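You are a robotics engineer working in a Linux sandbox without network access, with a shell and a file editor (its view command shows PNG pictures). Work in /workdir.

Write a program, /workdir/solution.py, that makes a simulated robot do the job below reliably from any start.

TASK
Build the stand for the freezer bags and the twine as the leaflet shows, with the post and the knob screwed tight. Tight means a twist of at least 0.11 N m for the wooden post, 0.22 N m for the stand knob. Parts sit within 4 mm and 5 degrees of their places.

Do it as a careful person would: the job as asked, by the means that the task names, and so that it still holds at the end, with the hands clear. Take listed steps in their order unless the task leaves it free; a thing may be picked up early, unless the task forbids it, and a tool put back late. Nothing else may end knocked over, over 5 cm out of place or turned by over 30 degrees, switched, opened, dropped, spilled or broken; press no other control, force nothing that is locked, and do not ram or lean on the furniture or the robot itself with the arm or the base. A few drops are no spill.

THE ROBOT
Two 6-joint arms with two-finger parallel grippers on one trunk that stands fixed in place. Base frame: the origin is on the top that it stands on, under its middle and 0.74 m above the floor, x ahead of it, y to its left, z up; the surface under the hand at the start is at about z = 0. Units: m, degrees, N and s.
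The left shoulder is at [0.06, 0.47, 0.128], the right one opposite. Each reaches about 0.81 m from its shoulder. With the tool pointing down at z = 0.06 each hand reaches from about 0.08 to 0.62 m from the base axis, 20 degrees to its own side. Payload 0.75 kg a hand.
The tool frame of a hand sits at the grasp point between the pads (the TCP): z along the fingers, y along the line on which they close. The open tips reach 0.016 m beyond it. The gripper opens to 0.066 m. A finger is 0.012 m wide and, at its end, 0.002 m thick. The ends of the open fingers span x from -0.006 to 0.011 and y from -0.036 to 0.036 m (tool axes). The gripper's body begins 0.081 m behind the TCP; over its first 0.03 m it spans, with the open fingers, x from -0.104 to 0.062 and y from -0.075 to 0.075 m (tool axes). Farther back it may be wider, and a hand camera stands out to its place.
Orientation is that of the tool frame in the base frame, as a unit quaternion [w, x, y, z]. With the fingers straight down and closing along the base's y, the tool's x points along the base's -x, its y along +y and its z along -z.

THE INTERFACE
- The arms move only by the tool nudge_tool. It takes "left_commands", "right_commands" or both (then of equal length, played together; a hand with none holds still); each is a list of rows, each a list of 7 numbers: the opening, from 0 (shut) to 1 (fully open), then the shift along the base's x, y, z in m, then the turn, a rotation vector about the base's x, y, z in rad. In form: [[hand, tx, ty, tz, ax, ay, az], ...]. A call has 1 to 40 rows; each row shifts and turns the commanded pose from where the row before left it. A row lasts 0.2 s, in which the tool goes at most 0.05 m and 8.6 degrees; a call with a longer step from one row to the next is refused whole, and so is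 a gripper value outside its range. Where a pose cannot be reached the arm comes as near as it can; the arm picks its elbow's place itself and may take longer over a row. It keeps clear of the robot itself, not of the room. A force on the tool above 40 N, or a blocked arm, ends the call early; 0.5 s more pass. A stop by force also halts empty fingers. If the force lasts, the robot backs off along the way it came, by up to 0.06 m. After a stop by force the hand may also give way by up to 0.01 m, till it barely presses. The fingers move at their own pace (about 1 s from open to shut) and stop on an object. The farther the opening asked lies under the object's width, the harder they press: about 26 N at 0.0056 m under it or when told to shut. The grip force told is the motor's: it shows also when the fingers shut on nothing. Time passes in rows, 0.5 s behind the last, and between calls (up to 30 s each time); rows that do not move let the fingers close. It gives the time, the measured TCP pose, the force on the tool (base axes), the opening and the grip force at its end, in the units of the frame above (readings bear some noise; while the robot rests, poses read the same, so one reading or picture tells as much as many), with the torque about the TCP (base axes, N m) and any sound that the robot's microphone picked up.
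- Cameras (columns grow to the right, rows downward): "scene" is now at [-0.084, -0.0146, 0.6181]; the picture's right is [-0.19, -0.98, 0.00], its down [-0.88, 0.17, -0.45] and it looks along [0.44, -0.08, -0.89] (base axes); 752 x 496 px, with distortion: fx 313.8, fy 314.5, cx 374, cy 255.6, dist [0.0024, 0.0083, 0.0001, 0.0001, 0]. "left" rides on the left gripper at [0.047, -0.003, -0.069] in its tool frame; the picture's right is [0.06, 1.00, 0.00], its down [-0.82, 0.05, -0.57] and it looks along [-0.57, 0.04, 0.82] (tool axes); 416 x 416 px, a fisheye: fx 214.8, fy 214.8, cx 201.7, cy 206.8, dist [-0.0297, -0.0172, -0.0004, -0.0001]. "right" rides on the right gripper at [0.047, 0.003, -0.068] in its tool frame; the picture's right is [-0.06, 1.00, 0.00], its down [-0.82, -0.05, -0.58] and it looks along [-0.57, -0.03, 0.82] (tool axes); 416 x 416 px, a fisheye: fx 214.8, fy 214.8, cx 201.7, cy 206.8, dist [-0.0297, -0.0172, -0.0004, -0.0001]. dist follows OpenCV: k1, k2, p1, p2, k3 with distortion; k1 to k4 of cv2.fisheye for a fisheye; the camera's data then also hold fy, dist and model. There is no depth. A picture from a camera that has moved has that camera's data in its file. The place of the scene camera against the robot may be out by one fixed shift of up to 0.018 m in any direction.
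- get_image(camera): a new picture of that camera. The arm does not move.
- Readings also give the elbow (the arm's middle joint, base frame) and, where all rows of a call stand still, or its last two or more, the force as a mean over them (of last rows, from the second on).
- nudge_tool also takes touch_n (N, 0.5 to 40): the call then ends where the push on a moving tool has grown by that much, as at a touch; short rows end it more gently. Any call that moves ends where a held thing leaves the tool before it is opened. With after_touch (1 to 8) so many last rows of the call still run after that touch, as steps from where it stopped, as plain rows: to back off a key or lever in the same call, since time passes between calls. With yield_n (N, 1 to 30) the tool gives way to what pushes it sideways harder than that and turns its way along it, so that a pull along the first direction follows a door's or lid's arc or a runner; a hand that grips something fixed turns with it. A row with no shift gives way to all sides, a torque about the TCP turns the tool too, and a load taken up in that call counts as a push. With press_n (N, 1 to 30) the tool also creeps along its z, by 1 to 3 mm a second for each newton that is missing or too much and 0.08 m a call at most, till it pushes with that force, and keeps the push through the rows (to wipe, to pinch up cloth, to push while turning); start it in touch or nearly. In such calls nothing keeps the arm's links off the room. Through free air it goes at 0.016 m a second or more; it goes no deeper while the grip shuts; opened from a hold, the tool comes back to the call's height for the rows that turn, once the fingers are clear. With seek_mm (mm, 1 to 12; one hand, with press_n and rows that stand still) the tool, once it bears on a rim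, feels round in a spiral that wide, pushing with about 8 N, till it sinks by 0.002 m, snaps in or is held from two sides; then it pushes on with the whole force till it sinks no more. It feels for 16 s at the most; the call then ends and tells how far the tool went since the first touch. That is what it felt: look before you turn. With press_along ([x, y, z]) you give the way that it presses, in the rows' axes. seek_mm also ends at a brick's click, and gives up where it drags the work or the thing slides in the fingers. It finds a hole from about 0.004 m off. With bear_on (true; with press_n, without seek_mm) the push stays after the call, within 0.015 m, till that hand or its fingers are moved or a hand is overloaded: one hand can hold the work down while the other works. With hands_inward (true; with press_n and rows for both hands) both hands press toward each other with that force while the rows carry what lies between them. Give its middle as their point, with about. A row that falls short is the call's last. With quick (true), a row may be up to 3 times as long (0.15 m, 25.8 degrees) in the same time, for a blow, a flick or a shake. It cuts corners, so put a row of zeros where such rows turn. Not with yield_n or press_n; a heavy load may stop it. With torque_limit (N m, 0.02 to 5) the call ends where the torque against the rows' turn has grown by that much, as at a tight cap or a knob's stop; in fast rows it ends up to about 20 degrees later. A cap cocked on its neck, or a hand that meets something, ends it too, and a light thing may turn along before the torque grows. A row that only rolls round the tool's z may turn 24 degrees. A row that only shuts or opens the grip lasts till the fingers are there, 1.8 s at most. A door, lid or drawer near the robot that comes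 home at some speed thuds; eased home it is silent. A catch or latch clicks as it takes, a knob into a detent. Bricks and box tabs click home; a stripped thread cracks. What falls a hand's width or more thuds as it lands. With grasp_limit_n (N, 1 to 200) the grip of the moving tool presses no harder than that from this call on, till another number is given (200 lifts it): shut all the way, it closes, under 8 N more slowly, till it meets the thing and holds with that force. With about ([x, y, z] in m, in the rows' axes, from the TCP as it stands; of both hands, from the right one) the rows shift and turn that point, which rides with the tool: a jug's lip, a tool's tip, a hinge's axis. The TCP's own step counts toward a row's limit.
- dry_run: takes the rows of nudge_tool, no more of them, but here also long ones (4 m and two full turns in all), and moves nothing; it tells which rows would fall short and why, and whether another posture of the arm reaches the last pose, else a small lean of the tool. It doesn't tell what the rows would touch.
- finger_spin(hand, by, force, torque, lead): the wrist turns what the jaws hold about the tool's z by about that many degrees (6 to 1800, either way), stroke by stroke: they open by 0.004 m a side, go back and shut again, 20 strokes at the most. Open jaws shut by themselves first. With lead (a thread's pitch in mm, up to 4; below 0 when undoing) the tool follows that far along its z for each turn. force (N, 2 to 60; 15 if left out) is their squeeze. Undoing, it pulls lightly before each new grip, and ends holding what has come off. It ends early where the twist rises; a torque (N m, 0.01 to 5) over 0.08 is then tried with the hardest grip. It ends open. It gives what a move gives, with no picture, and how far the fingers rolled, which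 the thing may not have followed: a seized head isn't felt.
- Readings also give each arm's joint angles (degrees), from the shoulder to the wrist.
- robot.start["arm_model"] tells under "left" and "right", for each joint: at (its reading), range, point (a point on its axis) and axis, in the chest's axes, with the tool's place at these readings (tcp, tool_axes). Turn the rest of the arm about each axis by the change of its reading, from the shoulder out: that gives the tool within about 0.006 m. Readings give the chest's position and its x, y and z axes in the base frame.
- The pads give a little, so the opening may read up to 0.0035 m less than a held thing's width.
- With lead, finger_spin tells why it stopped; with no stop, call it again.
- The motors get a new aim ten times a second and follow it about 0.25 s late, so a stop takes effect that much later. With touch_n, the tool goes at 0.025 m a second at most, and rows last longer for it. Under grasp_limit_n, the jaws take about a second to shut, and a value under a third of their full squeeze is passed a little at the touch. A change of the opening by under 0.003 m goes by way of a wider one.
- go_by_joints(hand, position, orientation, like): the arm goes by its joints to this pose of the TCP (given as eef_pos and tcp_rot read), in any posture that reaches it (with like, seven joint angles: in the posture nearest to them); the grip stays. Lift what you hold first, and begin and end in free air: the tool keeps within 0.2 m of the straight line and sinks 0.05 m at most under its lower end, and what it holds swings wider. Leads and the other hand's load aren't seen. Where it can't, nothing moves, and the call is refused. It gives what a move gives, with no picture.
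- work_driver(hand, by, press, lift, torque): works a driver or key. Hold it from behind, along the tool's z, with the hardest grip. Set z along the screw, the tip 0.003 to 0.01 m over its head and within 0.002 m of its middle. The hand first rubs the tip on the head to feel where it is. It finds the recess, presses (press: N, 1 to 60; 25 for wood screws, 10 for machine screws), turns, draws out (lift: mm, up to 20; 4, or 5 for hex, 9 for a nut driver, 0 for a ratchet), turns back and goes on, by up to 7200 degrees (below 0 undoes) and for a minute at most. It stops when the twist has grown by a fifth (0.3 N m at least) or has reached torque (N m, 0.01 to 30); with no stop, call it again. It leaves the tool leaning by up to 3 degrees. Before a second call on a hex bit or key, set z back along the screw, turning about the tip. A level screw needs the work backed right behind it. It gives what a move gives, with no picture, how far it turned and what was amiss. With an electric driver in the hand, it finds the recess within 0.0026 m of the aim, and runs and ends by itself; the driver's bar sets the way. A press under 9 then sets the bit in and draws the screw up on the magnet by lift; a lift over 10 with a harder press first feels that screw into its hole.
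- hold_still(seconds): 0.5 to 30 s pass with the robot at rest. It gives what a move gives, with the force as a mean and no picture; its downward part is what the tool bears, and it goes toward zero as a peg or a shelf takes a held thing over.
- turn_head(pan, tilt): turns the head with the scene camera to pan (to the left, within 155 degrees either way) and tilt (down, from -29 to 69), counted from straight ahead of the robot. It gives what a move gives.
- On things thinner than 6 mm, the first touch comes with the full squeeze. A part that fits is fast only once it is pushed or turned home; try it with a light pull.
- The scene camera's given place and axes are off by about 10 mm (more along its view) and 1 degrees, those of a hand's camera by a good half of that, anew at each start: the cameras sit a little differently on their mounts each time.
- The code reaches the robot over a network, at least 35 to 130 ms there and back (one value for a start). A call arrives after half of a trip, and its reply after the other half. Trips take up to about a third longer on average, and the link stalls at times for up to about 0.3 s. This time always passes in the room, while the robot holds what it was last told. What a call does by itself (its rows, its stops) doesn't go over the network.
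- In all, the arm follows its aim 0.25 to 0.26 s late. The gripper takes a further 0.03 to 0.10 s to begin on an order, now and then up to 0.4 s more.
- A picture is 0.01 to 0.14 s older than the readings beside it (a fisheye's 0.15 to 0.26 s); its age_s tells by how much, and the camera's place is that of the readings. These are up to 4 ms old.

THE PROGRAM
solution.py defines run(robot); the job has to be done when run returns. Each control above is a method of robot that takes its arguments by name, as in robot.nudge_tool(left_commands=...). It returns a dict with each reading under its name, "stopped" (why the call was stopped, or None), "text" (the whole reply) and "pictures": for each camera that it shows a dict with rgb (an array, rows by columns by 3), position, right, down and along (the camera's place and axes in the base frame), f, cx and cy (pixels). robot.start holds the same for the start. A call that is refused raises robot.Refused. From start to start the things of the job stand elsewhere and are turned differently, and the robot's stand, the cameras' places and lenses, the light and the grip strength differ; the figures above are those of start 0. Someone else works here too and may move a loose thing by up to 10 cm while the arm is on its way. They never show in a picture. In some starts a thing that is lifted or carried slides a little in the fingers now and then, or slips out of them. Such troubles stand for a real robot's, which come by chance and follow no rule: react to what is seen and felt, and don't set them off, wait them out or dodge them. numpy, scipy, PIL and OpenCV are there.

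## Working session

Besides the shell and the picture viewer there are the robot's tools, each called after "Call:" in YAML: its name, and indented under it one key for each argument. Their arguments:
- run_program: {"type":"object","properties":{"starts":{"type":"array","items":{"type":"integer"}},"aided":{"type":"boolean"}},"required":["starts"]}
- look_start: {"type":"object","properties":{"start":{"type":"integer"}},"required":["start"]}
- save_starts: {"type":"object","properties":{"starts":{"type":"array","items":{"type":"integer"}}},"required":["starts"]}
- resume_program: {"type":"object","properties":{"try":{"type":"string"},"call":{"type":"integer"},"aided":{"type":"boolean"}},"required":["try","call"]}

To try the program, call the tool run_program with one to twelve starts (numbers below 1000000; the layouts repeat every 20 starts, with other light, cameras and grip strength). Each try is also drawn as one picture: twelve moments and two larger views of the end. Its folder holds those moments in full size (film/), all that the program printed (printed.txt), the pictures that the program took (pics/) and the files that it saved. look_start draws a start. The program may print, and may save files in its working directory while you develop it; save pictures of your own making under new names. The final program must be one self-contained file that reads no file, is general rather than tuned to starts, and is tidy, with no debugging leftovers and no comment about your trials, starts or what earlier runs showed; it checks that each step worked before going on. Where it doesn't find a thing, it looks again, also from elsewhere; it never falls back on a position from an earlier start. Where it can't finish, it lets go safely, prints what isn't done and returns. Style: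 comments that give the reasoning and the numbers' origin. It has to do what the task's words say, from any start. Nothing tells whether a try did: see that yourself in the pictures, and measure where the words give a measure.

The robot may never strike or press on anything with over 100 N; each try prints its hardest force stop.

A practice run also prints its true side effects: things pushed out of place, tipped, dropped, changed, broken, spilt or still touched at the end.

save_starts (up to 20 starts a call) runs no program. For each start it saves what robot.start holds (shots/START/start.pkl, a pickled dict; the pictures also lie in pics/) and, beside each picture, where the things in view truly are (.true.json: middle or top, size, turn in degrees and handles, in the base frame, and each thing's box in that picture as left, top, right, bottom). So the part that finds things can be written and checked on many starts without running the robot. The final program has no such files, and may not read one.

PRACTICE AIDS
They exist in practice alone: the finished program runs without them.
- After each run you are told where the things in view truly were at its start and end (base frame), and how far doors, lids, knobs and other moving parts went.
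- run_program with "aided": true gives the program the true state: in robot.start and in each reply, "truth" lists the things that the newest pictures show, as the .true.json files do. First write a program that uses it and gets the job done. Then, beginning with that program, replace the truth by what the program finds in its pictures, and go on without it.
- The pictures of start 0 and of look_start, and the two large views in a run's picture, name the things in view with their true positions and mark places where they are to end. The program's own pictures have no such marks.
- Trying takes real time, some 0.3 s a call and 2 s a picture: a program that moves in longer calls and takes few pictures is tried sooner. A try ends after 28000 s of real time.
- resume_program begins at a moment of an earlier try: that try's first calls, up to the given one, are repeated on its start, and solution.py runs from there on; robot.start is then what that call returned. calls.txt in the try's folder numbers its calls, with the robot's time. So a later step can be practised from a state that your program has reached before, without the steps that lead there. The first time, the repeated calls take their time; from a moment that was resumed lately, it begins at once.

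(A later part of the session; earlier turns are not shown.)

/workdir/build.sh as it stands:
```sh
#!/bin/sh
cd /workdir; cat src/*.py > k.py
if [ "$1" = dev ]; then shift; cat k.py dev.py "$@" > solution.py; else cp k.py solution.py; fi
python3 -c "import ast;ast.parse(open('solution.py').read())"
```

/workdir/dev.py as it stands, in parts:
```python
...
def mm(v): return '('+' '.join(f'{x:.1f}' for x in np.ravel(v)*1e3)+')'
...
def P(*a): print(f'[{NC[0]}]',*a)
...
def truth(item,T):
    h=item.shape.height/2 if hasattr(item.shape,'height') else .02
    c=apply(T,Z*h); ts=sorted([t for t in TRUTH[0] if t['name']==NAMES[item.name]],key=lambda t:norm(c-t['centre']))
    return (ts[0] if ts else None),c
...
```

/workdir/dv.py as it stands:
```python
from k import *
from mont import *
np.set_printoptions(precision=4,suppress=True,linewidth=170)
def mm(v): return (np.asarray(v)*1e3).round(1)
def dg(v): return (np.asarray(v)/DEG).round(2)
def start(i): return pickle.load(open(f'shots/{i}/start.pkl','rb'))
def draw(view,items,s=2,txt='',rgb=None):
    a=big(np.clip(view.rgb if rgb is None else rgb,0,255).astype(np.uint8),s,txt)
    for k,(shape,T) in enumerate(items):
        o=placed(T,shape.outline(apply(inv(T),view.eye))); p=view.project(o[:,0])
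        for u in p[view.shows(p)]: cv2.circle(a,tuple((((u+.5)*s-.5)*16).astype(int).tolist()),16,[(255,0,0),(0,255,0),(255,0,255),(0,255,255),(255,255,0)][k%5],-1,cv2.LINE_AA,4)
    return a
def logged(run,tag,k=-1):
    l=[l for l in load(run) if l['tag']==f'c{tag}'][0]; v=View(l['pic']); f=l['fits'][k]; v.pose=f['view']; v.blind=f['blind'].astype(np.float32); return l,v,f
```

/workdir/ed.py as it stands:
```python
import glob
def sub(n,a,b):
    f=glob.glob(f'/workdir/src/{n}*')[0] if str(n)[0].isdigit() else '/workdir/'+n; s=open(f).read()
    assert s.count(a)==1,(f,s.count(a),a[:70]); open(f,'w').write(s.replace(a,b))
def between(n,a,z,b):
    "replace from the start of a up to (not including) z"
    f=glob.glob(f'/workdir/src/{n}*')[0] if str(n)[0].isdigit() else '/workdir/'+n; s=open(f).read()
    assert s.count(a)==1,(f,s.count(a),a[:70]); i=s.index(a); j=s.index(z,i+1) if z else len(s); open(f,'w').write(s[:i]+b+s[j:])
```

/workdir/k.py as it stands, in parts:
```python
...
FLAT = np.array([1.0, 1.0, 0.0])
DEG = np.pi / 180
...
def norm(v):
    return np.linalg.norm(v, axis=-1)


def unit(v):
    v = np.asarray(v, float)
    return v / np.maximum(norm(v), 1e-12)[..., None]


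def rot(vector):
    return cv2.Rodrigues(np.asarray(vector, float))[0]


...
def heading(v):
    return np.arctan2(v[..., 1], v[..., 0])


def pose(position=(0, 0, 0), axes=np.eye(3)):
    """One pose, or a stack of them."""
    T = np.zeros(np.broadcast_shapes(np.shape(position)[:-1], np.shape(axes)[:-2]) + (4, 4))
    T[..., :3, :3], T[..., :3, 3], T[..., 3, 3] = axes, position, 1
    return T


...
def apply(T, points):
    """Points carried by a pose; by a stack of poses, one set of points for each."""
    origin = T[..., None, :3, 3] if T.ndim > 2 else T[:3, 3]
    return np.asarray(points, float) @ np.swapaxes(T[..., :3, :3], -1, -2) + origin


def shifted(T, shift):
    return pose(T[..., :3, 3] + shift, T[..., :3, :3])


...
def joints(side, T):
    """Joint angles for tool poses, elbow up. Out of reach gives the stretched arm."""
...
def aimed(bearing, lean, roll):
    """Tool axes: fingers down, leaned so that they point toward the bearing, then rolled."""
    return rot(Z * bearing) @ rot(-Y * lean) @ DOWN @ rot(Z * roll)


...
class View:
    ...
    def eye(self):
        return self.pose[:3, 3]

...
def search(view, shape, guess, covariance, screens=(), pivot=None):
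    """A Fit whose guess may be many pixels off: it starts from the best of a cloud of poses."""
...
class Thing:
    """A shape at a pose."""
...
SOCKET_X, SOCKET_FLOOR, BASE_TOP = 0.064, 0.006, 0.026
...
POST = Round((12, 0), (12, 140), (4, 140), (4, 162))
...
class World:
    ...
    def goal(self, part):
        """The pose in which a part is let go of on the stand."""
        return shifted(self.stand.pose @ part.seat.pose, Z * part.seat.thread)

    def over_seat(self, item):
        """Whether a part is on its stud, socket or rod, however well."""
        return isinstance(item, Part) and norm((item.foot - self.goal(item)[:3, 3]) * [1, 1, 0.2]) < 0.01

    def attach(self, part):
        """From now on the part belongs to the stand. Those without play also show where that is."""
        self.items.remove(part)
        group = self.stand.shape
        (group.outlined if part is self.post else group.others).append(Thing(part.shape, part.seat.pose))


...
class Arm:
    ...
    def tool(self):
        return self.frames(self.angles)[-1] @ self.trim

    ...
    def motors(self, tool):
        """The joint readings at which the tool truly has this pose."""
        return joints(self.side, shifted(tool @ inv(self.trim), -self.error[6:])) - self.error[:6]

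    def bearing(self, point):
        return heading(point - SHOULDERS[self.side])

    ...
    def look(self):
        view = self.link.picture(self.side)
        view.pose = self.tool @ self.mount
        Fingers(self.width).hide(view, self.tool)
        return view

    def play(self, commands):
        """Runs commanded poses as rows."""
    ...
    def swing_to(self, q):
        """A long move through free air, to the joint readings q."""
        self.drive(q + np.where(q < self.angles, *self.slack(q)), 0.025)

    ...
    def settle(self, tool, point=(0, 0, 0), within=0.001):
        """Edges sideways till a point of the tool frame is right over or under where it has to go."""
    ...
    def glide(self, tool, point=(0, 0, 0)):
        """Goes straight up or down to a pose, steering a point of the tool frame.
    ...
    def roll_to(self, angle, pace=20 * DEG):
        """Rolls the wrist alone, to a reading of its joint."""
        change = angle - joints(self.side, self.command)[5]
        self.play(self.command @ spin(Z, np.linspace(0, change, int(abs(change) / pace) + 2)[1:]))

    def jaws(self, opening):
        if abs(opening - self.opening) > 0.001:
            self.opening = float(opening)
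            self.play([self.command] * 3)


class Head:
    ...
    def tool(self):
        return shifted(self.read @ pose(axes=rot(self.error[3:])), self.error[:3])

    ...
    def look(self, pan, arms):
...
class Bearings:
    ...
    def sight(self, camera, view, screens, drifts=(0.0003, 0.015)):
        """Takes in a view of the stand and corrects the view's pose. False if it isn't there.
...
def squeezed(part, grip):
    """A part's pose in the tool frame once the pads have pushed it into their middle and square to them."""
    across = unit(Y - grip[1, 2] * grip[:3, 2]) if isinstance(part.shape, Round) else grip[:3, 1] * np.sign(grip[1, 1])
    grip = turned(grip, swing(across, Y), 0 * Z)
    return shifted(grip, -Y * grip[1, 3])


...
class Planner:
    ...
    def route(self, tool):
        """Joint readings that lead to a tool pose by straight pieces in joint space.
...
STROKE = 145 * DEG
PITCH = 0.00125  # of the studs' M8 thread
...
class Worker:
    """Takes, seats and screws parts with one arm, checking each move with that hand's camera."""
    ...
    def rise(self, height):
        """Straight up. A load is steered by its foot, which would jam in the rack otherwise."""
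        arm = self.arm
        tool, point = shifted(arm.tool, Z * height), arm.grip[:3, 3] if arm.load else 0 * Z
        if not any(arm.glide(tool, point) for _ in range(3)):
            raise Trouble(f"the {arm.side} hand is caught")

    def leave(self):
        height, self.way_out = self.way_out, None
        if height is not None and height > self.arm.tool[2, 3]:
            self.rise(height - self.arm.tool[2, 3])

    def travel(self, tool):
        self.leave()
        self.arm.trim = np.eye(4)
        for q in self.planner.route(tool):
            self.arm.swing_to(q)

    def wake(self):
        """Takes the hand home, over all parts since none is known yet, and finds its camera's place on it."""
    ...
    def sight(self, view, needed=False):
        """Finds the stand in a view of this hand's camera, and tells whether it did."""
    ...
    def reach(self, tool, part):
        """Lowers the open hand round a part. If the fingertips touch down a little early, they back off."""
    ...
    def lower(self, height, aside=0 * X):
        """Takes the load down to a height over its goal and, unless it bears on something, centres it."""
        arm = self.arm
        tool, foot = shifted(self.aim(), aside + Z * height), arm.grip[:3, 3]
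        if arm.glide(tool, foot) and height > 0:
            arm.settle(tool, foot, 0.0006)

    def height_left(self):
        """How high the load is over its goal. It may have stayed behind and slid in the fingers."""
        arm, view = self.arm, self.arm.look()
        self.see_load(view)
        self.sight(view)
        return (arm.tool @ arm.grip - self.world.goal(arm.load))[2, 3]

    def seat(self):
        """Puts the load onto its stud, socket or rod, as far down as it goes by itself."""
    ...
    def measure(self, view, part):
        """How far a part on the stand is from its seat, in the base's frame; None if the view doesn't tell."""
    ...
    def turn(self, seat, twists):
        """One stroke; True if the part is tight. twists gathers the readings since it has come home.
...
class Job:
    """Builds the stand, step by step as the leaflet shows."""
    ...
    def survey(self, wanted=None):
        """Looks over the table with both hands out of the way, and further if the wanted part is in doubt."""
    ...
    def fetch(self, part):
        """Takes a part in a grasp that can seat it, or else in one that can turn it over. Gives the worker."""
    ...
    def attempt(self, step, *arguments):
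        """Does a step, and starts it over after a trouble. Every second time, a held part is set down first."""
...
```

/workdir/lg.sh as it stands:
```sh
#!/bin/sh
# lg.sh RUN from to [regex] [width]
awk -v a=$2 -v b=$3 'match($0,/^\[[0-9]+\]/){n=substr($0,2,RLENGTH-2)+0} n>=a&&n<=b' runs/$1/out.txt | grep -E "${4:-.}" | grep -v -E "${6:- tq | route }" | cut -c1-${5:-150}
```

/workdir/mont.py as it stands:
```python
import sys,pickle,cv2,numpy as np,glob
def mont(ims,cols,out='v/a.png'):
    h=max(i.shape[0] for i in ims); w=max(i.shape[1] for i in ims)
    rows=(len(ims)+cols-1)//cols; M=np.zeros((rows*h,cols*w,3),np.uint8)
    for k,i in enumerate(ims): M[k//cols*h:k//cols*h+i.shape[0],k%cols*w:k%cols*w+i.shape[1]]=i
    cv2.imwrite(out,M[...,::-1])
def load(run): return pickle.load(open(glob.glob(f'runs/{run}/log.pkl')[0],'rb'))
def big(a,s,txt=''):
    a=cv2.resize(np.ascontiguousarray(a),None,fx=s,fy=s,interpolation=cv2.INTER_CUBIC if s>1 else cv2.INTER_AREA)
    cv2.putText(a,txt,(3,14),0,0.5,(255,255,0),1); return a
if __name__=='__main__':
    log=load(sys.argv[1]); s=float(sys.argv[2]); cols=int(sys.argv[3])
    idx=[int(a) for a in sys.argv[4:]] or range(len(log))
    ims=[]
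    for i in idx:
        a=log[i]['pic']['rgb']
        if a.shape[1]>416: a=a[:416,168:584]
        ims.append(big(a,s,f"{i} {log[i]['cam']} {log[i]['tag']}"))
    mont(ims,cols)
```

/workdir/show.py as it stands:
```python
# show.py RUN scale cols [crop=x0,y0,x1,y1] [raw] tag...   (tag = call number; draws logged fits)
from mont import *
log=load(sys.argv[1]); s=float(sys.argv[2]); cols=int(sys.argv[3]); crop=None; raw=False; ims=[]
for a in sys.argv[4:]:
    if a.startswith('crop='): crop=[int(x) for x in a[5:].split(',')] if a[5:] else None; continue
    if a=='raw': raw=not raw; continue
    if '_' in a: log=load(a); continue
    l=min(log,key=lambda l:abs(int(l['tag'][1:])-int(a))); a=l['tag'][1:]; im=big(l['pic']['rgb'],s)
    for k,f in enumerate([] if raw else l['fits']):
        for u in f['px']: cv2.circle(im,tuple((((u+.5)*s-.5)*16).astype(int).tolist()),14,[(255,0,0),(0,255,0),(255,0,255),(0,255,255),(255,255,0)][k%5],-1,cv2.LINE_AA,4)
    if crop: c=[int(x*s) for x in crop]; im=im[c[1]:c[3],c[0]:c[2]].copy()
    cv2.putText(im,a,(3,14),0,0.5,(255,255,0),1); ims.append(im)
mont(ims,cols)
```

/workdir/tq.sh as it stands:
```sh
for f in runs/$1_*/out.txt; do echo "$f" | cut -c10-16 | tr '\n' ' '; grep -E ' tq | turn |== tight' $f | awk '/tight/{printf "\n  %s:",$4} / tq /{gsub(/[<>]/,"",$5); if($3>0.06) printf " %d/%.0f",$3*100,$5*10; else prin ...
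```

```bash
cd /workdir; cat > t37.py <<'E'
from dv import *
for run in sorted(sum([glob.glob(f'runs/{a}_*/log.pkl') for a in sys.argv[1:]],[])):
    log=load(run.split('/')[1]); out=[]; last=None; rods=None
    for l in log:
        T={t['name']:t for t in l.get('truth') or []}
        if 'wooden yoke' in T and 'marble base' in T and abs(T['wooden yoke']['centre'][2]-.171)<.003:
            d=round((T['wooden yoke']['yaw']-T['marble base']['yaw']+90)%180-90,1); e=(d,T['marble base']['yaw'])
            rods=[t['tilt'] for t in l['truth'] if t['name'] in('pointed rod','freezer bag roll','twine spool')]
            if e!=last: out.append(f"{l['tag'][1:]}:{d:g}/{e[1]:g}"); last=e
    print(run[5:16],' '.join(out),rods)
E
python3 t37.py 028 029 031 040; sh tq.sh 040 | grep -v "^$" | cut -c1-200 | head -30
```

```text
028_start10 677:0/80 822:-1/80 [0, 0, 0, 0]
028_start2/ 693:0/39 945:-5/39 [2, 1, 1, 0]
028_start4/  None
028_start5/  None
028_start6/  None
028_start7/ 642:0/-174 [0, 0, 0, 0]
028_start8/ 666:-1/-59 935:-2/-59 [0, 0, 0, 0]
028_start9/ 734:0/-93 [0, 0, 0, 0]
029_start1/ 695:0/-144 [0, 0, 0, 0]
029_start11 656:-1/133 819:0/132 894:-4/132 [1, 1, 0, 0]
029_start12 624:0/15 631:-1/15 705:0/15 889:-2/15 [0, 0, 0, 0]
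029_start13 665:0/53 968:-1/53 [0, 0, 0, 0]
029_start14 635:0/-29 [0, 0, 0, 0]
029_start15 725:0/-135 [0, 0, 0, 0]
029_start16  None
029_start17  None
029_start18  None
029_start19  None
029_start4/  None
029_start5/ 759:0/-142 [0, 0, 0, 0]
031_start26 743:1/74 860:0/74 [0, 0, 0, 0]
031_start40  None
031_start44 699:1/-89 955:0/-89 [0, 0, 0, 0]
031_start45 649:-1/-143 805:0/-144 [0, 0, 0, 0]
031_start56 647:0/-144 [0, 0, 0, 0]
031_start57  None
031_start58 726:0/-72 787:1/-72 916:0/-72 [0, 0, 0, 0]
031_start59  None
040_start42 637:1/37 741:1/36 806:0/36 890:-4/36 [2, 1, 0, 0]
040_start43 682:0/-68 [0, 0, 0, 0]
040_start47  None
040_start48 641:1/-60 987:0/-60 [0, 0, 0, 0]
040_start49 670:0/-92 [0, 0, 0, 0]
040_start50 747:0/79 [0, 0, 0, 0]
040_start60 659:1/-178 921:0/-178 [0, 0, 0, 0]
040_start61 697:0/-149 [0, 0, 0, 0]
040_start77 638:0/27 903:-1/27 [0, 0, 0, 0]
040_start79 649:0/-160 927:-5/-160 [2, 1, 0, 0]
start42  | | | |... 6/7................. 8/1 12/7 16/13 22/12 25/14 | | | | | | |........ | 6/8.. 6/7 6/7... 7/7. 8/4. 7/5 9/7 6/8. 9/11 21/18 29/19 37/26 44/31 |
start43  | | |. |....... 9/2......... 6/-1....... |...................... 8/2 18/5 19/6 | 17/7 19/9 19/11 24/12 | | | | | | |........ |.. 6/6. 8/6....... 6/6.. 7/5.... 7/5.. 6/6. | 14/9 20/14 22/17 34
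start47  | | | |..... 6/7. 7/3.............. 12/9 16/6 22/10 22/12 | 21/14 28/18 |
start48  | | | |............... 8/2....... 7/10 | 20/15 23/16 26/16 | | | | | | | 10/6. 6/4....... 8/3. 7/4. | 6/8... 7/7 7/7.. 7/4... 6/9. 6/8 8/7. 8/9......... 6/6............. 9/5.. 7/2... 6/6. 7/4
start49  | | |. | 6/2........... 6/2........ 9/4 18/11 18/13 23/12 21/11 25/15 | | | | | | |.... 7/3 7/4... | 7/0 6/4....... 6/4 10/6 18/10 19/11 22/15 31/16 28/19 36/24 42/28 |
start50  | | |. |............. 9/0....... 9/8 15/12 23/15 22/15 22/18 30/19 | | | | | | |... 7/5.... 6/4 | 6/7...... 7/8...... 6/12 17/17 23/19 30/24 38/31 54/34 |
start60  | | | |........... 7/7......... 9/6 12/12 22/15 22/15 23/18 | 23/20 20/15 24/17 29/24 | | | | | | |........ |..... 7/-0. 6/-1.... 6/-2... 17/6 21/9 23/13 32/18 35/19 22/11 42/21 |
start61  | | |. |... 6/6 6/4............... 6/7.. 14/15 | 19/13 21/16 22/17 20/19 30/19 | | | | | | |...... 6/8. |... 6/9.. 8/11. 7/9.. 7/6... 7/8.... 12/14 16/15 22/21 28/24 37/31 47/34 |
start77  | | |. |................... 7/12. 10/12 11/17 16/18 22/19 18/21 21/22 22/20 16/16 | 18/20 28/20 | | | | | | |.. 9/-0. 7/-0.... |......... 7/5..... 18/14 24/16 29/16 41/23 |
start79  | | |. |.... 6/0... 6/4.............. 15/8 15/5 | 15/9 19/8 20/14 25/12 | | | | | | | 9/11....... |.......... 6/10 6/7 7/10.. 8/11 18/17 24/19 23/23 27/26 40/28 49/36 |
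```

```bash
cd /workdir; ./lg.sh 040_start79 905 927 . 150 XX; ./lg.sh 040_start42 870 890 . 150 XX;  ./lg.sh 040_start50 978 1000 . 150 XX; python3 show.py 040_start79 1.5 2 raw 884 927 040_start42 850 890
```

```text
[905]   tq 0.046 lag <0.5> <-24.6> [-160.0, 81.0, -46.0]
[906]   tq 0.067 lag <1.0> <-13.0> [-160.0, 81.0, -58.0]
[907]   tq 0.065 lag <0.7> <-0.8> [-160.0, 81.0, -70.0]
[908]   tq 0.073 lag <1.0> <10.9> [-160.0, 81.0, -82.0]
[909]   tq 0.055 lag <1.1> <22.8> [-160.0, 81.0, -94.0]
[910]   tq 0.022 lag <0.6> <35.4> [-160.0, 81.0, -106.0]
[911]   tq 0.081 lag <1.1> <46.8> [-160.0, 81.0, -118.0]
[912]   tq 0.184 lag <1.7> <58.3> [-160.0, 81.0, -129.0]
[913]   tq 0.241 lag <1.9> <62.0> [-160.0, 80.0, -133.0]
[914]   tq 0.233 lag <2.3> <65.7> [-160.0, 77.0, -137.0]
[915]   tq 0.273 lag <2.6> <69.3> [-160.0, 77.0, -140.0]
[916]   tq 0.406 lag <2.8> <73.1> [-160.0, 77.0, -144.0]
[917]   tq 0.493 lag <3.6> <76.3> [-160.0, 77.0, -147.0]
[917]  turn True (-0.4 0.1 198.3) F [1.2, 0.6, -0.4]
[927]  sight right True 0.98:41 moved (0.2 -0.1) err(-1.1 -0.4 0.0) tilt0 z0.0 trim (0.2 0.1 0.0) <-0.0 0.1 0.0>
[927]  spot knob 0.88:37 moved (-0.1 0.3 -0.3) <-0.1 0.0> err(-1.2 -0.1 -0.3) tilt0 z0.176
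[927]  inspect knob (-0.0 0.3 -0.3) true(0.0 0.0)
[927] == stand_back t 1050.9
[927]   route right 1 0.0s [ 12. -24. 104.   1.  99.  14.]
The stand is built.
[870]   tq 0.083 lag <0.4> <-11.5> [36.0, -15.0, -176.0]
[871]   tq 0.049 lag <0.8> <0.2> [36.0, -15.0, 172.0]
[872]   tq 0.071 lag <0.5> <12.5> [36.0, -15.0, 160.0]
[873]   tq 0.094 lag <0.7> <24.3> [36.0, -15.0, 148.0]
[874]   tq 0.065 lag <0.8> <36.2> [36.0, -15.0, 136.0]
[875]   tq 0.033 lag <0.4> <48.6> [36.0, -15.0, 124.0]
[876]   tq 0.094 lag <1.1> <59.8> [36.0, -15.0, 113.0]
[877]   tq 0.214 lag <1.8> <71.2> [36.0, -18.0, 101.0]
[878]   tq 0.299 lag <1.9> <75.0> [36.0, -20.0, 97.0]
[879]   tq 0.37 lag <2.6> <78.4> [36.0, -20.0, 94.0]
[880]   tq 0.441 lag <3.1> <81.9> [36.0, -20.0, 91.0]
[880]  turn True (1.7 -0.2 196.4) F [0.9, -0.8, 0.2]
[890]  sight right True 0.94:59 moved (0.5 0.0) err(-4.7 0.1 0.0) tilt0 z0.0 trim (0.4 -0.1 0.1) <-0.1 0.2 -0.0>
[890]  spot knob 0.92:39 moved (0.3 -0.2 0.3) <0.0 0.1> err(-4.4 -0.1 0.3) tilt0 z0.176
[890]  inspect knob (0.1 -0.4 0.3) true(0.0 0.0)
[890] == stand_back t 1032.8
[890]   route right 1 0.0s [ 13. -25. 104.   0.  99.  14.]
The stand is built.
[978]   tq -0.015 lag <0.8> <-26.1> [79.0, 85.0, -101.0]
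[979]   tq 0.032 lag <0.8> <-14.1> [79.0, 85.0, -113.0]
[980]   tq 0.056 lag <0.6> <-1.9> [79.0, 85.0, -126.0]
[981]   tq 0.032 lag <0.8> <9.9> [79.0, 85.0, -137.0]
[982]   tq 0.002 lag <0.7> <22.0> [79.0, 85.0, -150.0]
[983]   tq 0.067 lag <1.2> <33.5> [79.0, 85.0, -161.0]
[984]   tq 0.175 lag <1.7> <45.0> [79.0, 85.0, -173.0]
[985]   tq 0.236 lag <1.9> <48.8> [79.0, 85.0, -176.0]
[986]   tq 0.307 lag <2.4> <52.3> [79.0, 85.0, -180.0]
[987]   tq 0.382 lag <3.1> <55.6> [79.0, 85.0, 177.0]
[988]   tq 0.548 lag <3.4> <59.3> [79.0, 85.0, 173.0]
[988]  turn True (0.9 0.8 197.2) F [-0.5, 2.1, -0.5]
[998]  sight left True 0.99:60 moved (-0.2 -0.0) err(3.4 2.7 0.0) tilt0 z0.0 trim (0.2 0.2 0.3) <0.1 0.1 -0.0>
[998]  spot knob 0.93:41 moved (0.1 0.0 -0.3) <0.1 0.0> err(3.5 2.7 -0.3) tilt0 z0.176
[998]  inspect knob (0.0 -0.1 -0.3) true(0.0 0.0)
[998] == stand_back t 1168.3
[998]   route left 1 0.0s [-11. -23. 103.  -5. 103. -13.]
The stand is built.
```

View /workdir/v/a.png

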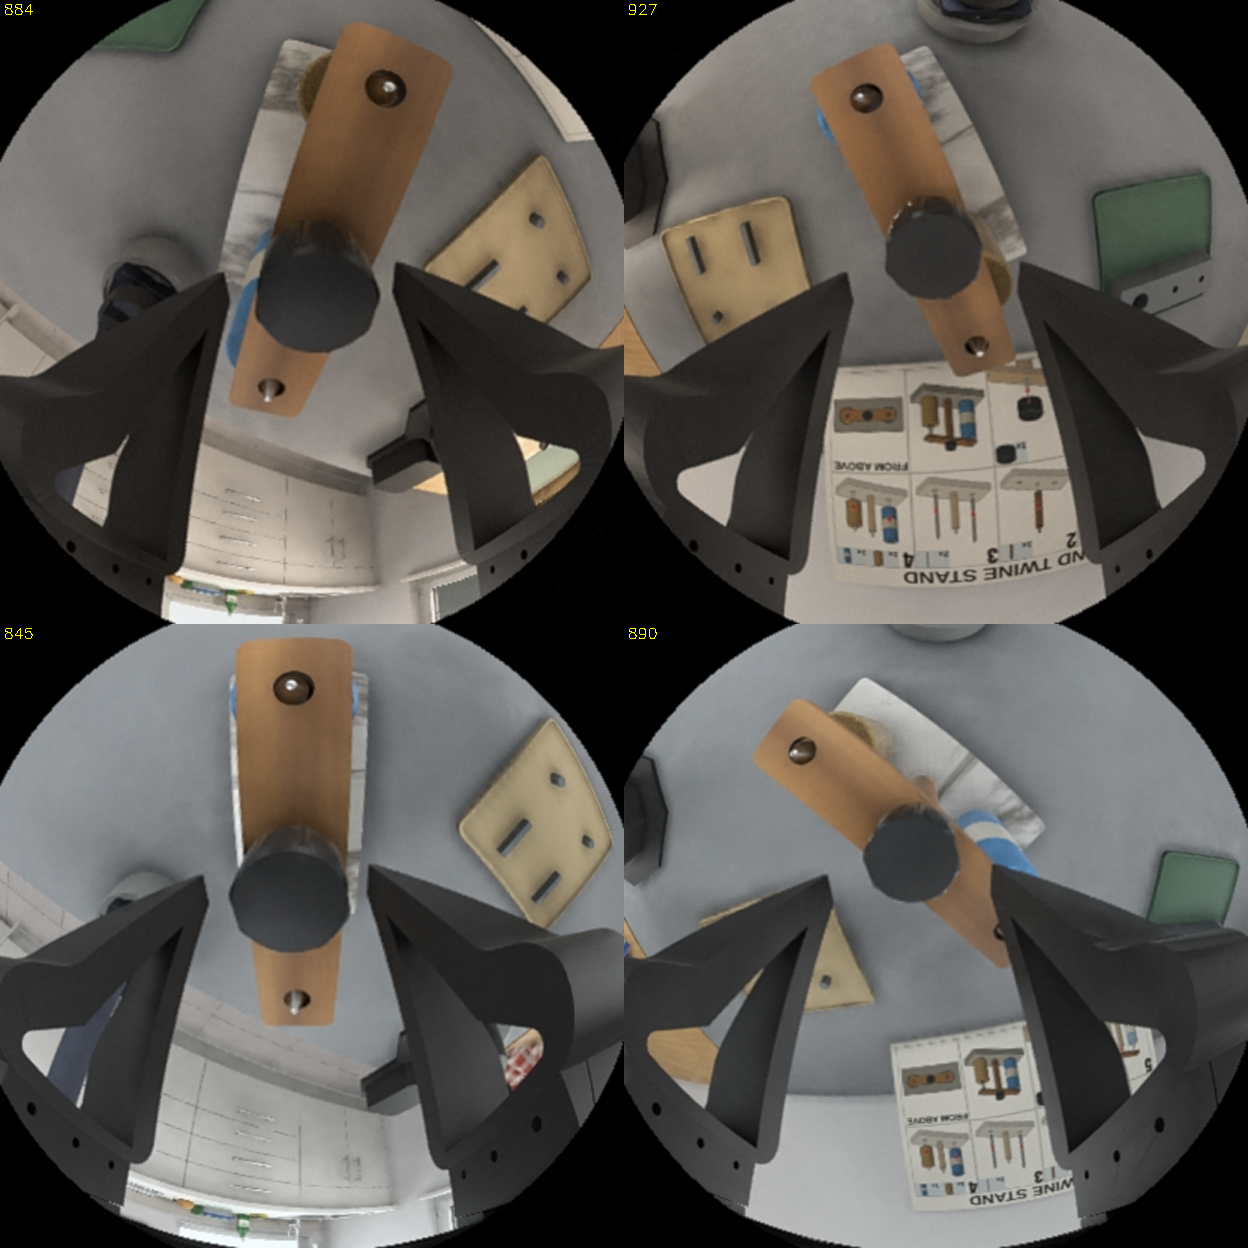

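```bash
cd /workdir; cat > t38.py <<'E'
import re,glob,sys,pickle,numpy as np
for f in sorted(sum([glob.glob(f'runs/{a}_*/out.txt') for a in sys.argv[1:]],[])):
    S={'post':[],'knob':[]}; cur=None
    for l in open(f):
        if '==' in l: cur='post' if 'post' in l else 'knob' if 'knob' in l else None
        m=re.search(r'tq (\S+) lag <(\S+)> <(\S+)> (\[.*\])',l)
        if m and cur: S[cur].append((float(m[1]),float(m[2]),float(m[3]),eval(m[4])))
    if not S['knob']: continue
    side=None
    F=np.median([max(l['r']['left_gripper_force'],l['r']['right_gripper_force']) for l in pickle.load(open(f.replace('out.txt','log.pkl'),'rb')) if max(l['r']['left_gripper_force'],l['r']['right_gripper_force'])>10])
    w=lambda a:(a+180)%360-180
    p=[s for s in S['post'] if len(s[3])>=2]; e=p[-1][3][1]-p[-1][3][0]
    k=[s for s in S['knob'] if len(s[3])==3]
    a=' '.join(f"{s[0]*100:.0f}/{s[1]*10:.0f}@{w(e-s[3][1]+s[3][0]):.0f}" for s in p[-7:])
    ke=k[-1][3][2]-k[-1][3][1]
    b=' '.join(f"{s[0]*100:.0f}/{s[1]*10:.0f}@{w(e-s[3][1]+s[3][0]):.0f},{w(ke-s[3][2]+s[3][1]):.0f}" for s in k[-6:])
    print(f[14:16],f'F{F:.0f} e{w(e):.0f}',a,'|',b)
E
python3 t38.py 028 029 031 040
```

```text
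10 F33 e-30 6/5@-47 5/5@-35 5/7@-24 14/13@-12 18/13@-10 24/19@0 28/22@0 | 4/7@0,-49 2/7@0,-37 8/5@0,-25 10/12@0,-14 34/25@0,-3 44/32@0,0
2/ F20 e-49 16/12@-10 16/12@-6 18/15@-4 24/20@-1 13/11@-1 20/15@-1 25/20@0 | 29/17@5,-5 31/21@5,-3 32/24@5,-1 38/20@5,0 22/20@5,0 46/25@5,0
7/ F33 e-90 3/8@-40 -2/4@-28 13/10@-17 17/13@-13 19/16@-9 22/19@-6 35/20@0 | 3/4@0,-25 15/9@0,-13 19/14@0,-10 24/17@0,-6 35/20@0,-3 44/27@0,0
8/ F21 e124 13/11@-17 15/13@-15 17/13@-12 16/14@-10 21/13@-7 18/13@-4 25/16@0 | 20/14@1,-5 11/4@1,-5 23/14@1,-5 32/22@1,-4 38/24@1,-2 43/27@1,0
9/ F32 e51 -0/5@-36 7/8@-25 16/11@-13 21/18@-10 22/17@-6 21/18@-2 29/22@0 | 32/19@0,-1 33/24@1,-1 26/16@1,-1 14/8@0,0 29/21@0,0 43/26@1,0
1/ F33 e146 3/7@-27 15/13@-15 15/13@-13 21/16@-9 22/18@-5 24/19@-2 28/24@0 | 28/17@0,-11 24/14@0,-10 24/20@0,-8 35/20@0,-5 41/27@0,-3 44/32@0,0
11 F26 e-80 4/4@-28 13/10@-16 9/11@-14 10/13@-12 19/15@-8 22/11@-4 25/18@0 | 19/22@-1,-13 22/21@1,-11 26/24@3,-10 30/26@3,-6 39/34@3,-3 43/38@3,0
12 F33 e69 0/3@-38 4/3@-27 15/7@-15 19/9@-11 19/16@-8 23/17@-4 26/16@0 | 14/10@0,-16 20/9@0,-12 22/12@1,-9 28/17@2,-7 35/21@2,-3 44/27@2,0
13 F30 e-63 21/15@-9 19/14@-5 21/18@-1 14/9@-1 14/12@-1 21/17@0 25/21@0 | 30/22@0,-3 24/12@0,-3 14/9@0,-3 29/18@0,-3 36/24@0,-2 43/28@0,0
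14 F21 e79 13/9@-21 8/8@-18 15/13@-14 17/15@-10 22/16@-7 20/18@-3 28/19@0 | 37/19@0,-5 19/10@0,-5 23/15@0,-5 36/24@0,-4 40/23@0,-1 50/31@0,0
15 F27 e134 7/9@-26 13/12@-15 16/16@-11 24/19@-8 21/16@-3 24/16@-2 30/23@0 | 38/28@0,-5 37/28@0,-3 21/18@0,-3 35/24@0,-3 39/33@0,-3 50/37@0,0
26 F33 e-3 1/4@-25 18/9@-14 18/11@-11 19/14@-8 22/14@-5 22/16@-1 32/18@0 | 4/11@1,-25 21/16@1,-13 22/21@1,-10 32/23@1,-6 39/32@1,-3 49/37@1,0
44 F24 e85 23/17@0 14/11@0 11/11@0 9/9@0 18/12@0 23/16@0 17/14@0 | 15/13@0,-14 22/16@0,-12 25/18@0,-8 28/23@0,-5 36/24@0,-3 45/30@0,0
45 F33 e141 19/13@-10 22/18@-6 21/18@-2 23/14@0 24/18@0 20/16@0 33/22@0 | 11/14@-1,-16 16/13@-1,-12 22/18@-1,-9 33/23@-1,-6 37/28@-1,-2 41/29@-1,0
56 F23 e126 12/10@0 16/14@0 23/17@0 21/15@0 17/13@0 8/8@0 10/10@0 | 19/14@0,-12 22/15@0,-9 26/20@0,-6 37/24@0,-4 40/27@0,-2 49/32@0,0
58 F33 e144 9/8@-21 22/12@-10 19/11@-8 20/13@-7 23/15@-5 24/13@-1 32/21@0 | 10/13@0,-18 15/14@0,-15 21/18@0,-11 27/20@0,-7 34/26@0,-4 44/31@0,0
42 F33 e-50 2/4@-46 1/4@-34 9/1@-22 13/7@-11 16/13@-7 22/12@-3 25/14@0 | 3/4@1,-28 9/11@1,-17 21/18@4,-8 30/19@6,-6 37/26@6,-3 44/31@6,0
43 F33 e-149 8/2@-22 19/5@-10 19/6@-9 17/7@-8 20/9@-7 20/11@-3 25/12@0 | 5/7@0,-26 15/9@0,-15 21/14@0,-11 22/17@0,-8 34/21@0,-4 43/26@0,0
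48 F27 e135 1/2@-48 0/5@-37 4/5@-25 8/10@-16 20/15@-6 24/16@-2 27/16@0 | 11/9@1,-17 14/10@1,-14 21/15@1,-10 27/18@1,-6 36/23@1,-3 43/27@1,0
49 F21 e93 2/2@-36 10/4@-24 19/11@-13 19/13@-9 23/12@-5 21/11@-1 25/15@0 | 19/11@0,-10 22/15@0,-10 31/16@0,-7 29/19@0,-4 37/24@0,-2 43/28@0,0
50 F30 e6 6/2@-33 9/8@-22 16/12@-10 23/15@-7 22/15@-3 23/18@0 30/19@0 | 7/12@0,-26 18/17@0,-14 24/19@0,-11 31/24@0,-7 38/31@0,-4 55/34@0,0
60 F33 e-169 22/15@-12 23/15@-8 24/18@-5 23/20@-3 20/15@0 24/17@0 30/24@0 | 22/9@0,-9 24/13@0,-6 32/18@0,-3 35/19@0,0 22/11@0,0 42/21@0,0
61 F24 e131 3/7@-27 15/15@-16 19/13@-13 22/16@-10 23/17@-6 21/19@-2 31/19@0 | 12/14@0,-18 17/15@0,-14 22/21@0,-11 29/24@0,-7 38/31@0,-4 47/34@0,0
77 F22 e65 22/19@-7 18/21@-3 21/22@0 22/20@0 16/16@0 18/20@0 28/20@0 | 4/1@0,-34 6/3@0,-22 18/14@0,-11 24/16@0,-8 30/16@0,-4 41/23@0,0
79 F28 e-119 4/2@-24 15/8@-13 15/5@-11 16/9@-9 19/8@-6 20/14@-4 25/12@0 | 18/17@0,-14 24/19@1,-11 23/23@4,-10 27/26@4,-7 41/28@4,-3 49/36@4,0
```

```bash
cd /workdir; cat > exp.py <<'E'
def _build(s):
    for w in s.workers: s.attempt(w.wake)
    s.attempt(s.prepare)
    for part in s.world.rods:
        s.survey(part); w=s.fetch(part); w.seat(); a=w.arm; part.pose=s.world.goal(part)
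        def say(tag):
            t,_=truth(part,part.pose); print(tag,t['centre'],'tilt',t['tilt'],'yaw',t['yaw'],'tool',mm(a.tool[:3,3]-part.foot),'F',a.link.reading[a.side+'_force'])
        say('seated')
        hold=apply(part.pose,Z*.158); tool=pose(hold,aimed(a.bearing(hold),.6,0))
        a.jaws(.016); a.glide(shifted(a.tool,Z*.02)); a.swing_to(a.motors(shifted(tool,Z*.06))); w.sight(a.look()); w.reach(tool,part); a.settle(tool); say('around')
        for k in range(5):
            a.play([a.command@pose(Y*.0015),a.command@pose(Y*.003)]); say('side')
        a.settle(tool); say('back'); a.glide(shifted(tool,Z*.06)); s.world.attach(part)
Job.build=_build
E
./build.sh dev exp.py
```

```text
(no output)
```

Call:
run_program:
  starts: [43,42]
  aided: true

```text
start 43: the program ran to its end; ended at 324 s after 261 calls; force stops 0; side effects: none; picture: runs/041_start43/film.png
truly, at the start (base frame, m): marble base middle [0.267, 0.013, 0.02], turned -67.0 degrees; pointed rod middle [0.338, 0.4, 0.093], turned -76.0 degrees; pointed rod middle [0.352, 0.347, 0.093], turned -76.0 degrees; freezer bag roll middle [0.418, -0.075, 0.065], turned -156.0 degrees; twine spool middle [0.109, -0.29, 0.05], turned -11.0 degrees; wooden yoke middle [0.284, -0.284, 0.021], turned -93.0 degrees; wooden post middle [0.366, 0.289, 0.085], turned 104.0 degrees; stand knob middle [0.425, 0.104, 0.012], turned 61.0 degrees; bag stand leaflet middle [0.575, 0.018, 0.133], turned -89.0 degrees; post tray middle [0.314, 0.334, 0.017], turned -76.0 degrees; refill tray middle [0.334, -0.286, 0.01], turned -93.0 degrees
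truly, at the end (base frame, m): marble base middle [0.267, 0.013, 0.02], turned -67.0 degrees; pointed rod middle [0.242, 0.072, 0.095], turned -128.0 degrees; pointed rod middle [0.292, -0.046, 0.095], turned -164.0 degrees; freezer bag roll middle [0.418, -0.075, 0.065], turned -156.0 degrees; twine spool middle [0.109, -0.29, 0.05], turned -11.0 degrees; wooden yoke middle [0.284, -0.284, 0.021], turned -93.0 degrees; wooden post middle [0.366, 0.289, 0.085], turned 104.0 degrees; stand knob middle [0.425, 0.104, 0.012], turned 61.0 degrees; post tray middle [0.314, 0.334, 0.017], turned -76.0 degrees; refill tray middle [0.334, -0.286, 0.01], turned -93.0 degrees; blue dish cloth middle [0.24, -0.698, 0.019], its own corners [[0.335, -0.759, 0.004], [0.288, -0.667, 0.002], [0.203, -0.607, 0.001], [0.198, -0.808, 0.002]], 26% lying open
[111] seated [0.292, -0.046, 0.095] tilt 0 yaw -163.0 tool (-2.2 0.9 207.5) F [0.0, -2.1, -2.7]
[128] around [0.292, -0.046, 0.095] tilt 0 yaw -163.0 tool (0.2 0.5 156.7) F [3.6, -7.1, 0.6]
[129] side [0.292, -0.046, 0.095] tilt 0 yaw -163.0 tool (2.4 2.0 156.3) F [2.0, -4.3, -1.9]
[130] side [0.294, -0.045, 0.095] tilt 2 yaw -163.0 tool (5.4 3.2 156.8) F [1.7, -5.8, -1.6]
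[131] side [0.295, -0.045, 0.095] tilt 2 yaw -163.0 tool (6.9 4.0 156.7) F [2.4, -6.1, -1.0]
[132] side [0.295, -0.044, 0.095] tilt 3 yaw -163.0 tool (7.6 4.6 157.0) F [2.4, -6.1, 0.1]
[133] side [0.296, -0.044, 0.095] tilt 3 yaw -163.0 tool (8.3 4.9 157.3) F [0.1, -4.9, -1.8]
[136] back [0.292, -0.046, 0.095] tilt 0 yaw -164.0 tool (0.0 0.4 157.4) F [-1.4, 3.7, -1.4]
[225] seated [0.242, 0.072, 0.095] tilt 0 yaw -128.0 tool (0.3 -0.2 206.1) F [0.3, -1.7, -2.5]
[243] around [0.242, 0.072, 0.095] tilt 0 yaw -128.0 tool (-0.1 0.0 156.7) F [2.1, -5.1, 1.4]
[244] side [0.242, 0.072, 0.095] tilt 0 yaw -128.0 tool (2.0 1.1 157.0) F [1.2, -4.1, -0.9]
[245] side [0.244, 0.072, 0.095] tilt 1 yaw -128.0 tool (4.7 2.5 157.2) F [1.1, -4.9, 0.3]
[246] side [0.245, 0.073, 0.095] tilt 2 yaw -128.0 tool (7.1 3.7 157.4) F [0.8, -2.4, 0.7]
[247] side [0.246, 0.073, 0.095] tilt 3 yaw -128.0 tool (8.3 4.3 157.5) F [0.9, -1.5, 0.6]
[248] side [0.246, 0.074, 0.095] tilt 3 yaw -128.0 tool (9.1 4.6 157.5) F [-1.5, -3.1, -1.5]
[250] back [0.242, 0.072, 0.095] tilt 0 yaw -128.0 tool (0.5 0.0 159.2) F [-0.9, 4.0, -0.7]
[261] Not fitted: post, bag roll, twine spool, yoke, knob

start 42: the program ran to its end; ended at 316 s after 270 calls; force stops 0; side effects: none; picture: runs/041_start42/film.png
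truly, at the start (base frame, m): marble base middle [0.189, -0.057, 0.02], turned 39.0 degrees; pointed rod middle [0.461, 0.344, 0.093], turned -99.0 degrees; pointed rod middle [0.453, 0.29, 0.093], turned -99.0 degrees; freezer bag roll middle [0.509, -0.337, 0.065], turned -100.0 degrees; twine spool middle [0.457, -0.165, 0.05], turned -24.0 degrees; wooden yoke middle [0.305, -0.295, 0.021], turned -90.0 degrees; wooden post middle [0.443, 0.231, 0.085], turned 81.0 degrees; stand knob middle [0.477, 0.087, 0.012], turned -170.0 degrees; post tray middle [0.413, 0.293, 0.017], turned -99.0 degrees; refill tray middle [0.355, -0.295, 0.01], turned -90.0 degrees; bag stand leaflet middle [0.644, 0.006, 0.133], turned -88.0 degrees
truly, at the end (base frame, m): marble base middle [0.189, -0.057, 0.02], turned 39.0 degrees; pointed rod middle [0.238, -0.017, 0.095], turned -149.0 degrees; pointed rod middle [0.139, -0.098, 0.095], turned 179.0 degrees; freezer bag roll middle [0.509, -0.337, 0.065], turned -100.0 degrees; twine spool middle [0.457, -0.165, 0.05], turned -24.0 degrees; wooden yoke middle [0.305, -0.295, 0.021], turned -90.0 degrees; wooden post middle [0.443, 0.231, 0.085], turned 81.0 degrees; stand knob middle [0.477, 0.087, 0.012], turned -170.0 degrees; refill tray middle [0.355, -0.295, 0.01], turned -90.0 degrees; post tray middle [0.413, 0.293, 0.017], turned -99.0 degrees; blue dish cloth middle [0.29, -0.748, 0.019], its own corners [[0.385, -0.808, 0.004], [0.338, -0.716, 0.002], [0.253, -0.657, 0.001], [0.249, -0.858, 0.002]], 26% lying open
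[117] seated [0.139, -0.098, 0.095] tilt 0 yaw 179.0 tool (-1.7 0.2 209.6) F [-0.7, 7.0, -4.5]
[136] around [0.139, -0.098, 0.095] tilt 0 yaw 179.0 tool (-0.6 0.2 155.8) F [0.7, -8.8, 0.5]
[137] side [0.139, -0.098, 0.095] tilt 0 yaw 179.0 tool (2.2 0.7 155.8) F [1.5, -6.9, -0.5]
[138] side [0.14, -0.098, 0.095] tilt 0 yaw 179.0 tool (4.5 1.2 155.6) F [1.1, -5.9, -0.7]
[139] side [0.141, -0.098, 0.095] tilt 1 yaw 179.0 tool (6.7 1.7 156.0) F [0.1, -6.0, -1.4]
[140] side [0.142, -0.097, 0.095] tilt 2 yaw 179.0 tool (8.4 2.1 156.1) F [1.2, -6.8, -0.6]
[141] side [0.143, -0.097, 0.095] tilt 3 yaw 179.0 tool (9.3 2.3 156.1) F [0.1, -6.1, -1.1]
[145] back [0.139, -0.098, 0.095] tilt 0 yaw 179.0 tool (0.1 -0.0 156.6) F [0.0, 3.5, 0.0]
[233] seated [0.238, -0.017, 0.095] tilt 0 yaw -150.0 tool (-0.5 0.2 207.8) F [-1.6, 7.6, -3.6]
[252] around [0.238, -0.017, 0.095] tilt 0 yaw -150.0 tool (-0.3 0.2 157.1) F [0.3, -0.8, 2.6]
[253] side [0.238, -0.017, 0.095] tilt 0 yaw -150.0 tool (2.1 1.2 156.6) F [-0.1, 0.2, 1.7]
[254] side [0.239, -0.016, 0.095] tilt 1 yaw -150.0 tool (4.7 2.5 155.6) F [-1.3, 2.5, 0.3]
[255] side [0.241, -0.015, 0.095] tilt 2 yaw -150.0 tool (7.4 3.4 155.1) F [-0.8, 2.0, -0.1]
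[256] side [0.242, -0.015, 0.095] tilt 3 yaw -150.0 tool (8.3 3.8 154.5) F [-2.2, 1.4, 0.7]
[257] side [0.242, -0.015, 0.095] tilt 3 yaw -150.0 tool (8.8 4.0 154.4) F [-3.0, 1.8, 0.3]
[260] back [0.238, -0.017, 0.095] tilt 0 yaw -149.0 tool (0.5 0.6 155.2) F [2.5, -7.6, 0.7]
[270] Not fitted: post, bag roll, twine spool, yoke, knob
```

```bash
cd /workdir; python3 - <<'E'
from ed import *
between(40,'    def over_seat(','    def attach(','''    def over_seat(self, item):
        """Whether a part is on its stud, socket or rod, however well and whichever end up."""
        return isinstance(item, Part) and norm(apply(item.pose - self.goal(item), item.middle) * [1, 1, 0.2]) < 0.01

''')
between(70,'    def travel(self, tool):','    def wake(','''    def travel(self, tool):
        self.leave()
        self.arm.trim = np.eye(4)
        # If there is no way from here, the next attempt begins a little higher.
        self.way_out = min(self.arm.tool[2, 3] + 0.04, 0.33)
        route, self.way_out = self.planner.route(tool), None
        for q in route:
            self.arm.swing_to(q)

''')
between(70,'    def turn(self, seat, twists):',None,'''    def turn(self, seat, twists):
        """One stroke; True if the part is tight. twists gathers the readings since it has come home.

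        From there the twist rises over 20 degrees to a firm stop. The post, too, is taken to that
        stop, or else the knob would turn it on and carry the yoke round. So the wrist goes on till
        it reads 0.5 N m, or has turned twice that far with the pads slipping. Its friction adds
        about a quarter and 0.03 N m to a reading."""
        arm = self.arm
        angle = joints(arm.side, arm.command)[5]
        while angle < STROKE - DEG:
            free = 2 * np.pi * (seat.thread / PITCH - 0.8)  # the last turn goes in steps
            step = min(4 * DEG if twists else max(free, 12 * DEG), STROKE - angle)
            angle += step
            arm.roll_to(angle, 12 * DEG)
            seat.thread = max(seat.thread - PITCH * step / (2 * np.pi), 0)
            if arm.twist > 0.1:
                twists.append(arm.twist)
                if max(twists) > (0.5 if len(twists) < 12 else 1.25 * seat.torque + 0.03):
                    return True
        return False


''')
E
cat > exp.py <<'E'
def _build(s):
    for w in s.workers: s.attempt(w.wake)
    s.attempt(s.prepare); W=s.world
    for part in W.rods: s.attempt(s.add,part)
    W.stand.shape.others.append(Thing(POST,W.post.seat.pose))
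    for part in (W.roll,W.spool):
        s.survey(part); w=s.fetch(part); a=w.arm; keep={}
        lg=Worker.let_go
        def _lg(x): keep['grasp']=inv(a.grip); keep['T']=a.tool@a.grip; lg(x)
        Worker.let_go=_lg; w.seat(); Worker.let_go=lg
        for k in range(10):
            def st():
                t,_=truth(part,W.goal(part)); b=[t for t in TRUTH[0] if t['name']=='marble base'][0]
                d=np.array(t['centre'])-b['centre']-W.stand.pose[:3,:3]@part.seat.pose[:3,3]; y=unit(a.tool[:3,1]*FLAT)
                return f"{d@np.cross(Z,y)*1e3:.1f},{d@y*1e3:.1f},z{t['foot_top_z'][0]*1e3-26:.0f},t{t['tilt']}"
            w.measure(a.look(),part); part.pose=pose(part.foot*FLAT+Z*BASE_TOP,rot(Z*heading(keep['T'][:3,0])))
            tool=part.pose@keep['grasp']; w.reach(tool,part); a.settle(tool)
            a.grip=a.taken=squeezed(part,inv(a.tool)@part.pose); a.load=part; part.pose=None; a.jaws(0); w.rise(.025)
            w.lower(.008); w.height_left(); w.lower(.0025); o=[st()]
            if k%2: w.lower(-.001); o.append(st())
            part.pose,a.load=a.tool@a.grip,None; w.way_out=a.tool[2,3]+.02; a.jaws(part.opening); o.append('open '+st()); w.leave(); o.append('up '+st())
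            P('REL',part.name[:3],k%2,' | '.join(o))
        w.way_out=a.tool[2,3]+.07; w.leave(); W.attach(part)
Job.build=_build
E
./build.sh dev exp.py
```

```text
(no output)
```

Call:
run_program:
  starts: [47,26]
  aided: true

```text
start 47: the program ran to its end; ended at 725 s after 698 calls; force stops 0; side effects: none; picture: runs/042_start47/film.png
truly, at the start (base frame, m): marble base middle [0.277, 0.049, 0.02], turned -174.0 degrees; pointed rod middle [0.295, 0.313, 0.093], turned -90.0 degrees; pointed rod middle [0.295, 0.259, 0.093], turned -90.0 degrees; freezer bag roll middle [0.234, -0.074, 0.065], turned 22.0 degrees; twine spool middle [0.392, -0.375, 0.05], turned 43.0 degrees; wooden yoke middle [0.198, -0.273, 0.021], turned -91.0 degrees; wooden post middle [0.295, 0.199, 0.085], turned 90.0 degrees; stand knob middle [0.389, 0.364, 0.012], turned -20.0 degrees; bag stand leaflet middle [0.531, -0.101, 0.133], turned -89.0 degrees; post tray middle [0.255, 0.255, 0.017], turned -90.0 degrees; refill tray middle [0.248, -0.273, 0.01], turned -91.0 degrees
truly, at the end (base frame, m): marble base middle [0.277, 0.049, 0.02], turned -174.0 degrees; pointed rod middle [0.34, 0.056, 0.095], turned -113.0 degrees; pointed rod middle [0.213, 0.042, 0.095], turned -100.0 degrees; freezer bag roll middle [0.342, 0.056, 0.091], turned -27.0 degrees; twine spool middle [0.47, -0.408, 0.05], turned 29.0 degrees; wooden yoke middle [0.198, -0.273, 0.021], turned -91.0 degrees; wooden post middle [0.295, 0.199, 0.085], turned 90.0 degrees; stand knob middle [0.389, 0.364, 0.012], turned -20.0 degrees; post tray middle [0.255, 0.255, 0.017], turned -90.0 degrees; refill tray middle [0.248, -0.273, 0.01], turned -91.0 degrees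; blue dish cloth middle [0.19, -0.748, 0.019], its own corners [[0.285, -0.809, 0.004], [0.238, -0.716, 0.002], [0.153, -0.657, 0.001], [0.149, -0.858, 0.002]], 26% lying open; bag stand leaflet middle [0.531, -0.101, 0.133], turned -89.0 degrees
[696] Given up, since the twine spool is not where it was
[698] Not fitted: post, twine spool, yoke, knob

start 26: the program ran to its end; ended at 1182 s after 1156 calls; force stops 0; side effects: none; picture: runs/042_start26/film.png
truly, at the start (base frame, m): marble base middle [0.169, 0.029, 0.02], turned 75.0 degrees; pointed rod middle [0.236, 0.328, 0.093], turned -95.0 degrees; pointed rod middle [0.231, 0.274, 0.093], turned -95.0 degrees; freezer bag roll middle [-0.073, -0.171, 0.065], turned -53.0 degrees; twine spool middle [0.237, -0.26, 0.054], turned -8.0 degrees; wooden yoke middle [0.138, -0.236, 0.021], turned -93.0 degrees; wooden post middle [0.225, 0.215, 0.085], turned 85.0 degrees; stand knob middle [0.369, 0.447, 0.012], turned 179.0 degrees; bag stand leaflet middle [0.422, -0.019, 0.133], turned -86.0 degrees; post tray middle [0.191, 0.274, 0.017], turned -95.0 degrees; refill tray middle [0.188, -0.239, 0.01], turned -93.0 degrees
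truly, at the end (base frame, m): marble base middle [0.169, 0.029, 0.02], turned 75.0 degrees; pointed rod middle [0.186, 0.091, 0.095], turned -127.0 degrees; pointed rod middle [0.152, -0.033, 0.095], turned 115.0 degrees; freezer bag roll middle [0.186, 0.089, 0.091], turned -46.0 degrees; twine spool middle [0.153, -0.03, 0.076], turned 18.0 degrees; wooden yoke middle [0.138, -0.237, 0.021], turned -93.0 degrees; wooden post middle [0.225, 0.215, 0.085], turned 85.0 degrees; stand knob middle [0.369, 0.447, 0.012], turned 179.0 degrees; post tray middle [0.191, 0.274, 0.017], turned -95.0 degrees; refill tray middle [0.188, -0.24, 0.01], turned -93.0 degrees; blue dish cloth middle [0.09, -0.698, 0.019], its own corners [[0.185, -0.759, 0.004], [0.138, -0.667, 0.002], [0.053, -0.607, 0.001], [0.048, -0.808, 0.002]], 26% lying open
[1156] Not fitted: post, yoke, knob
```

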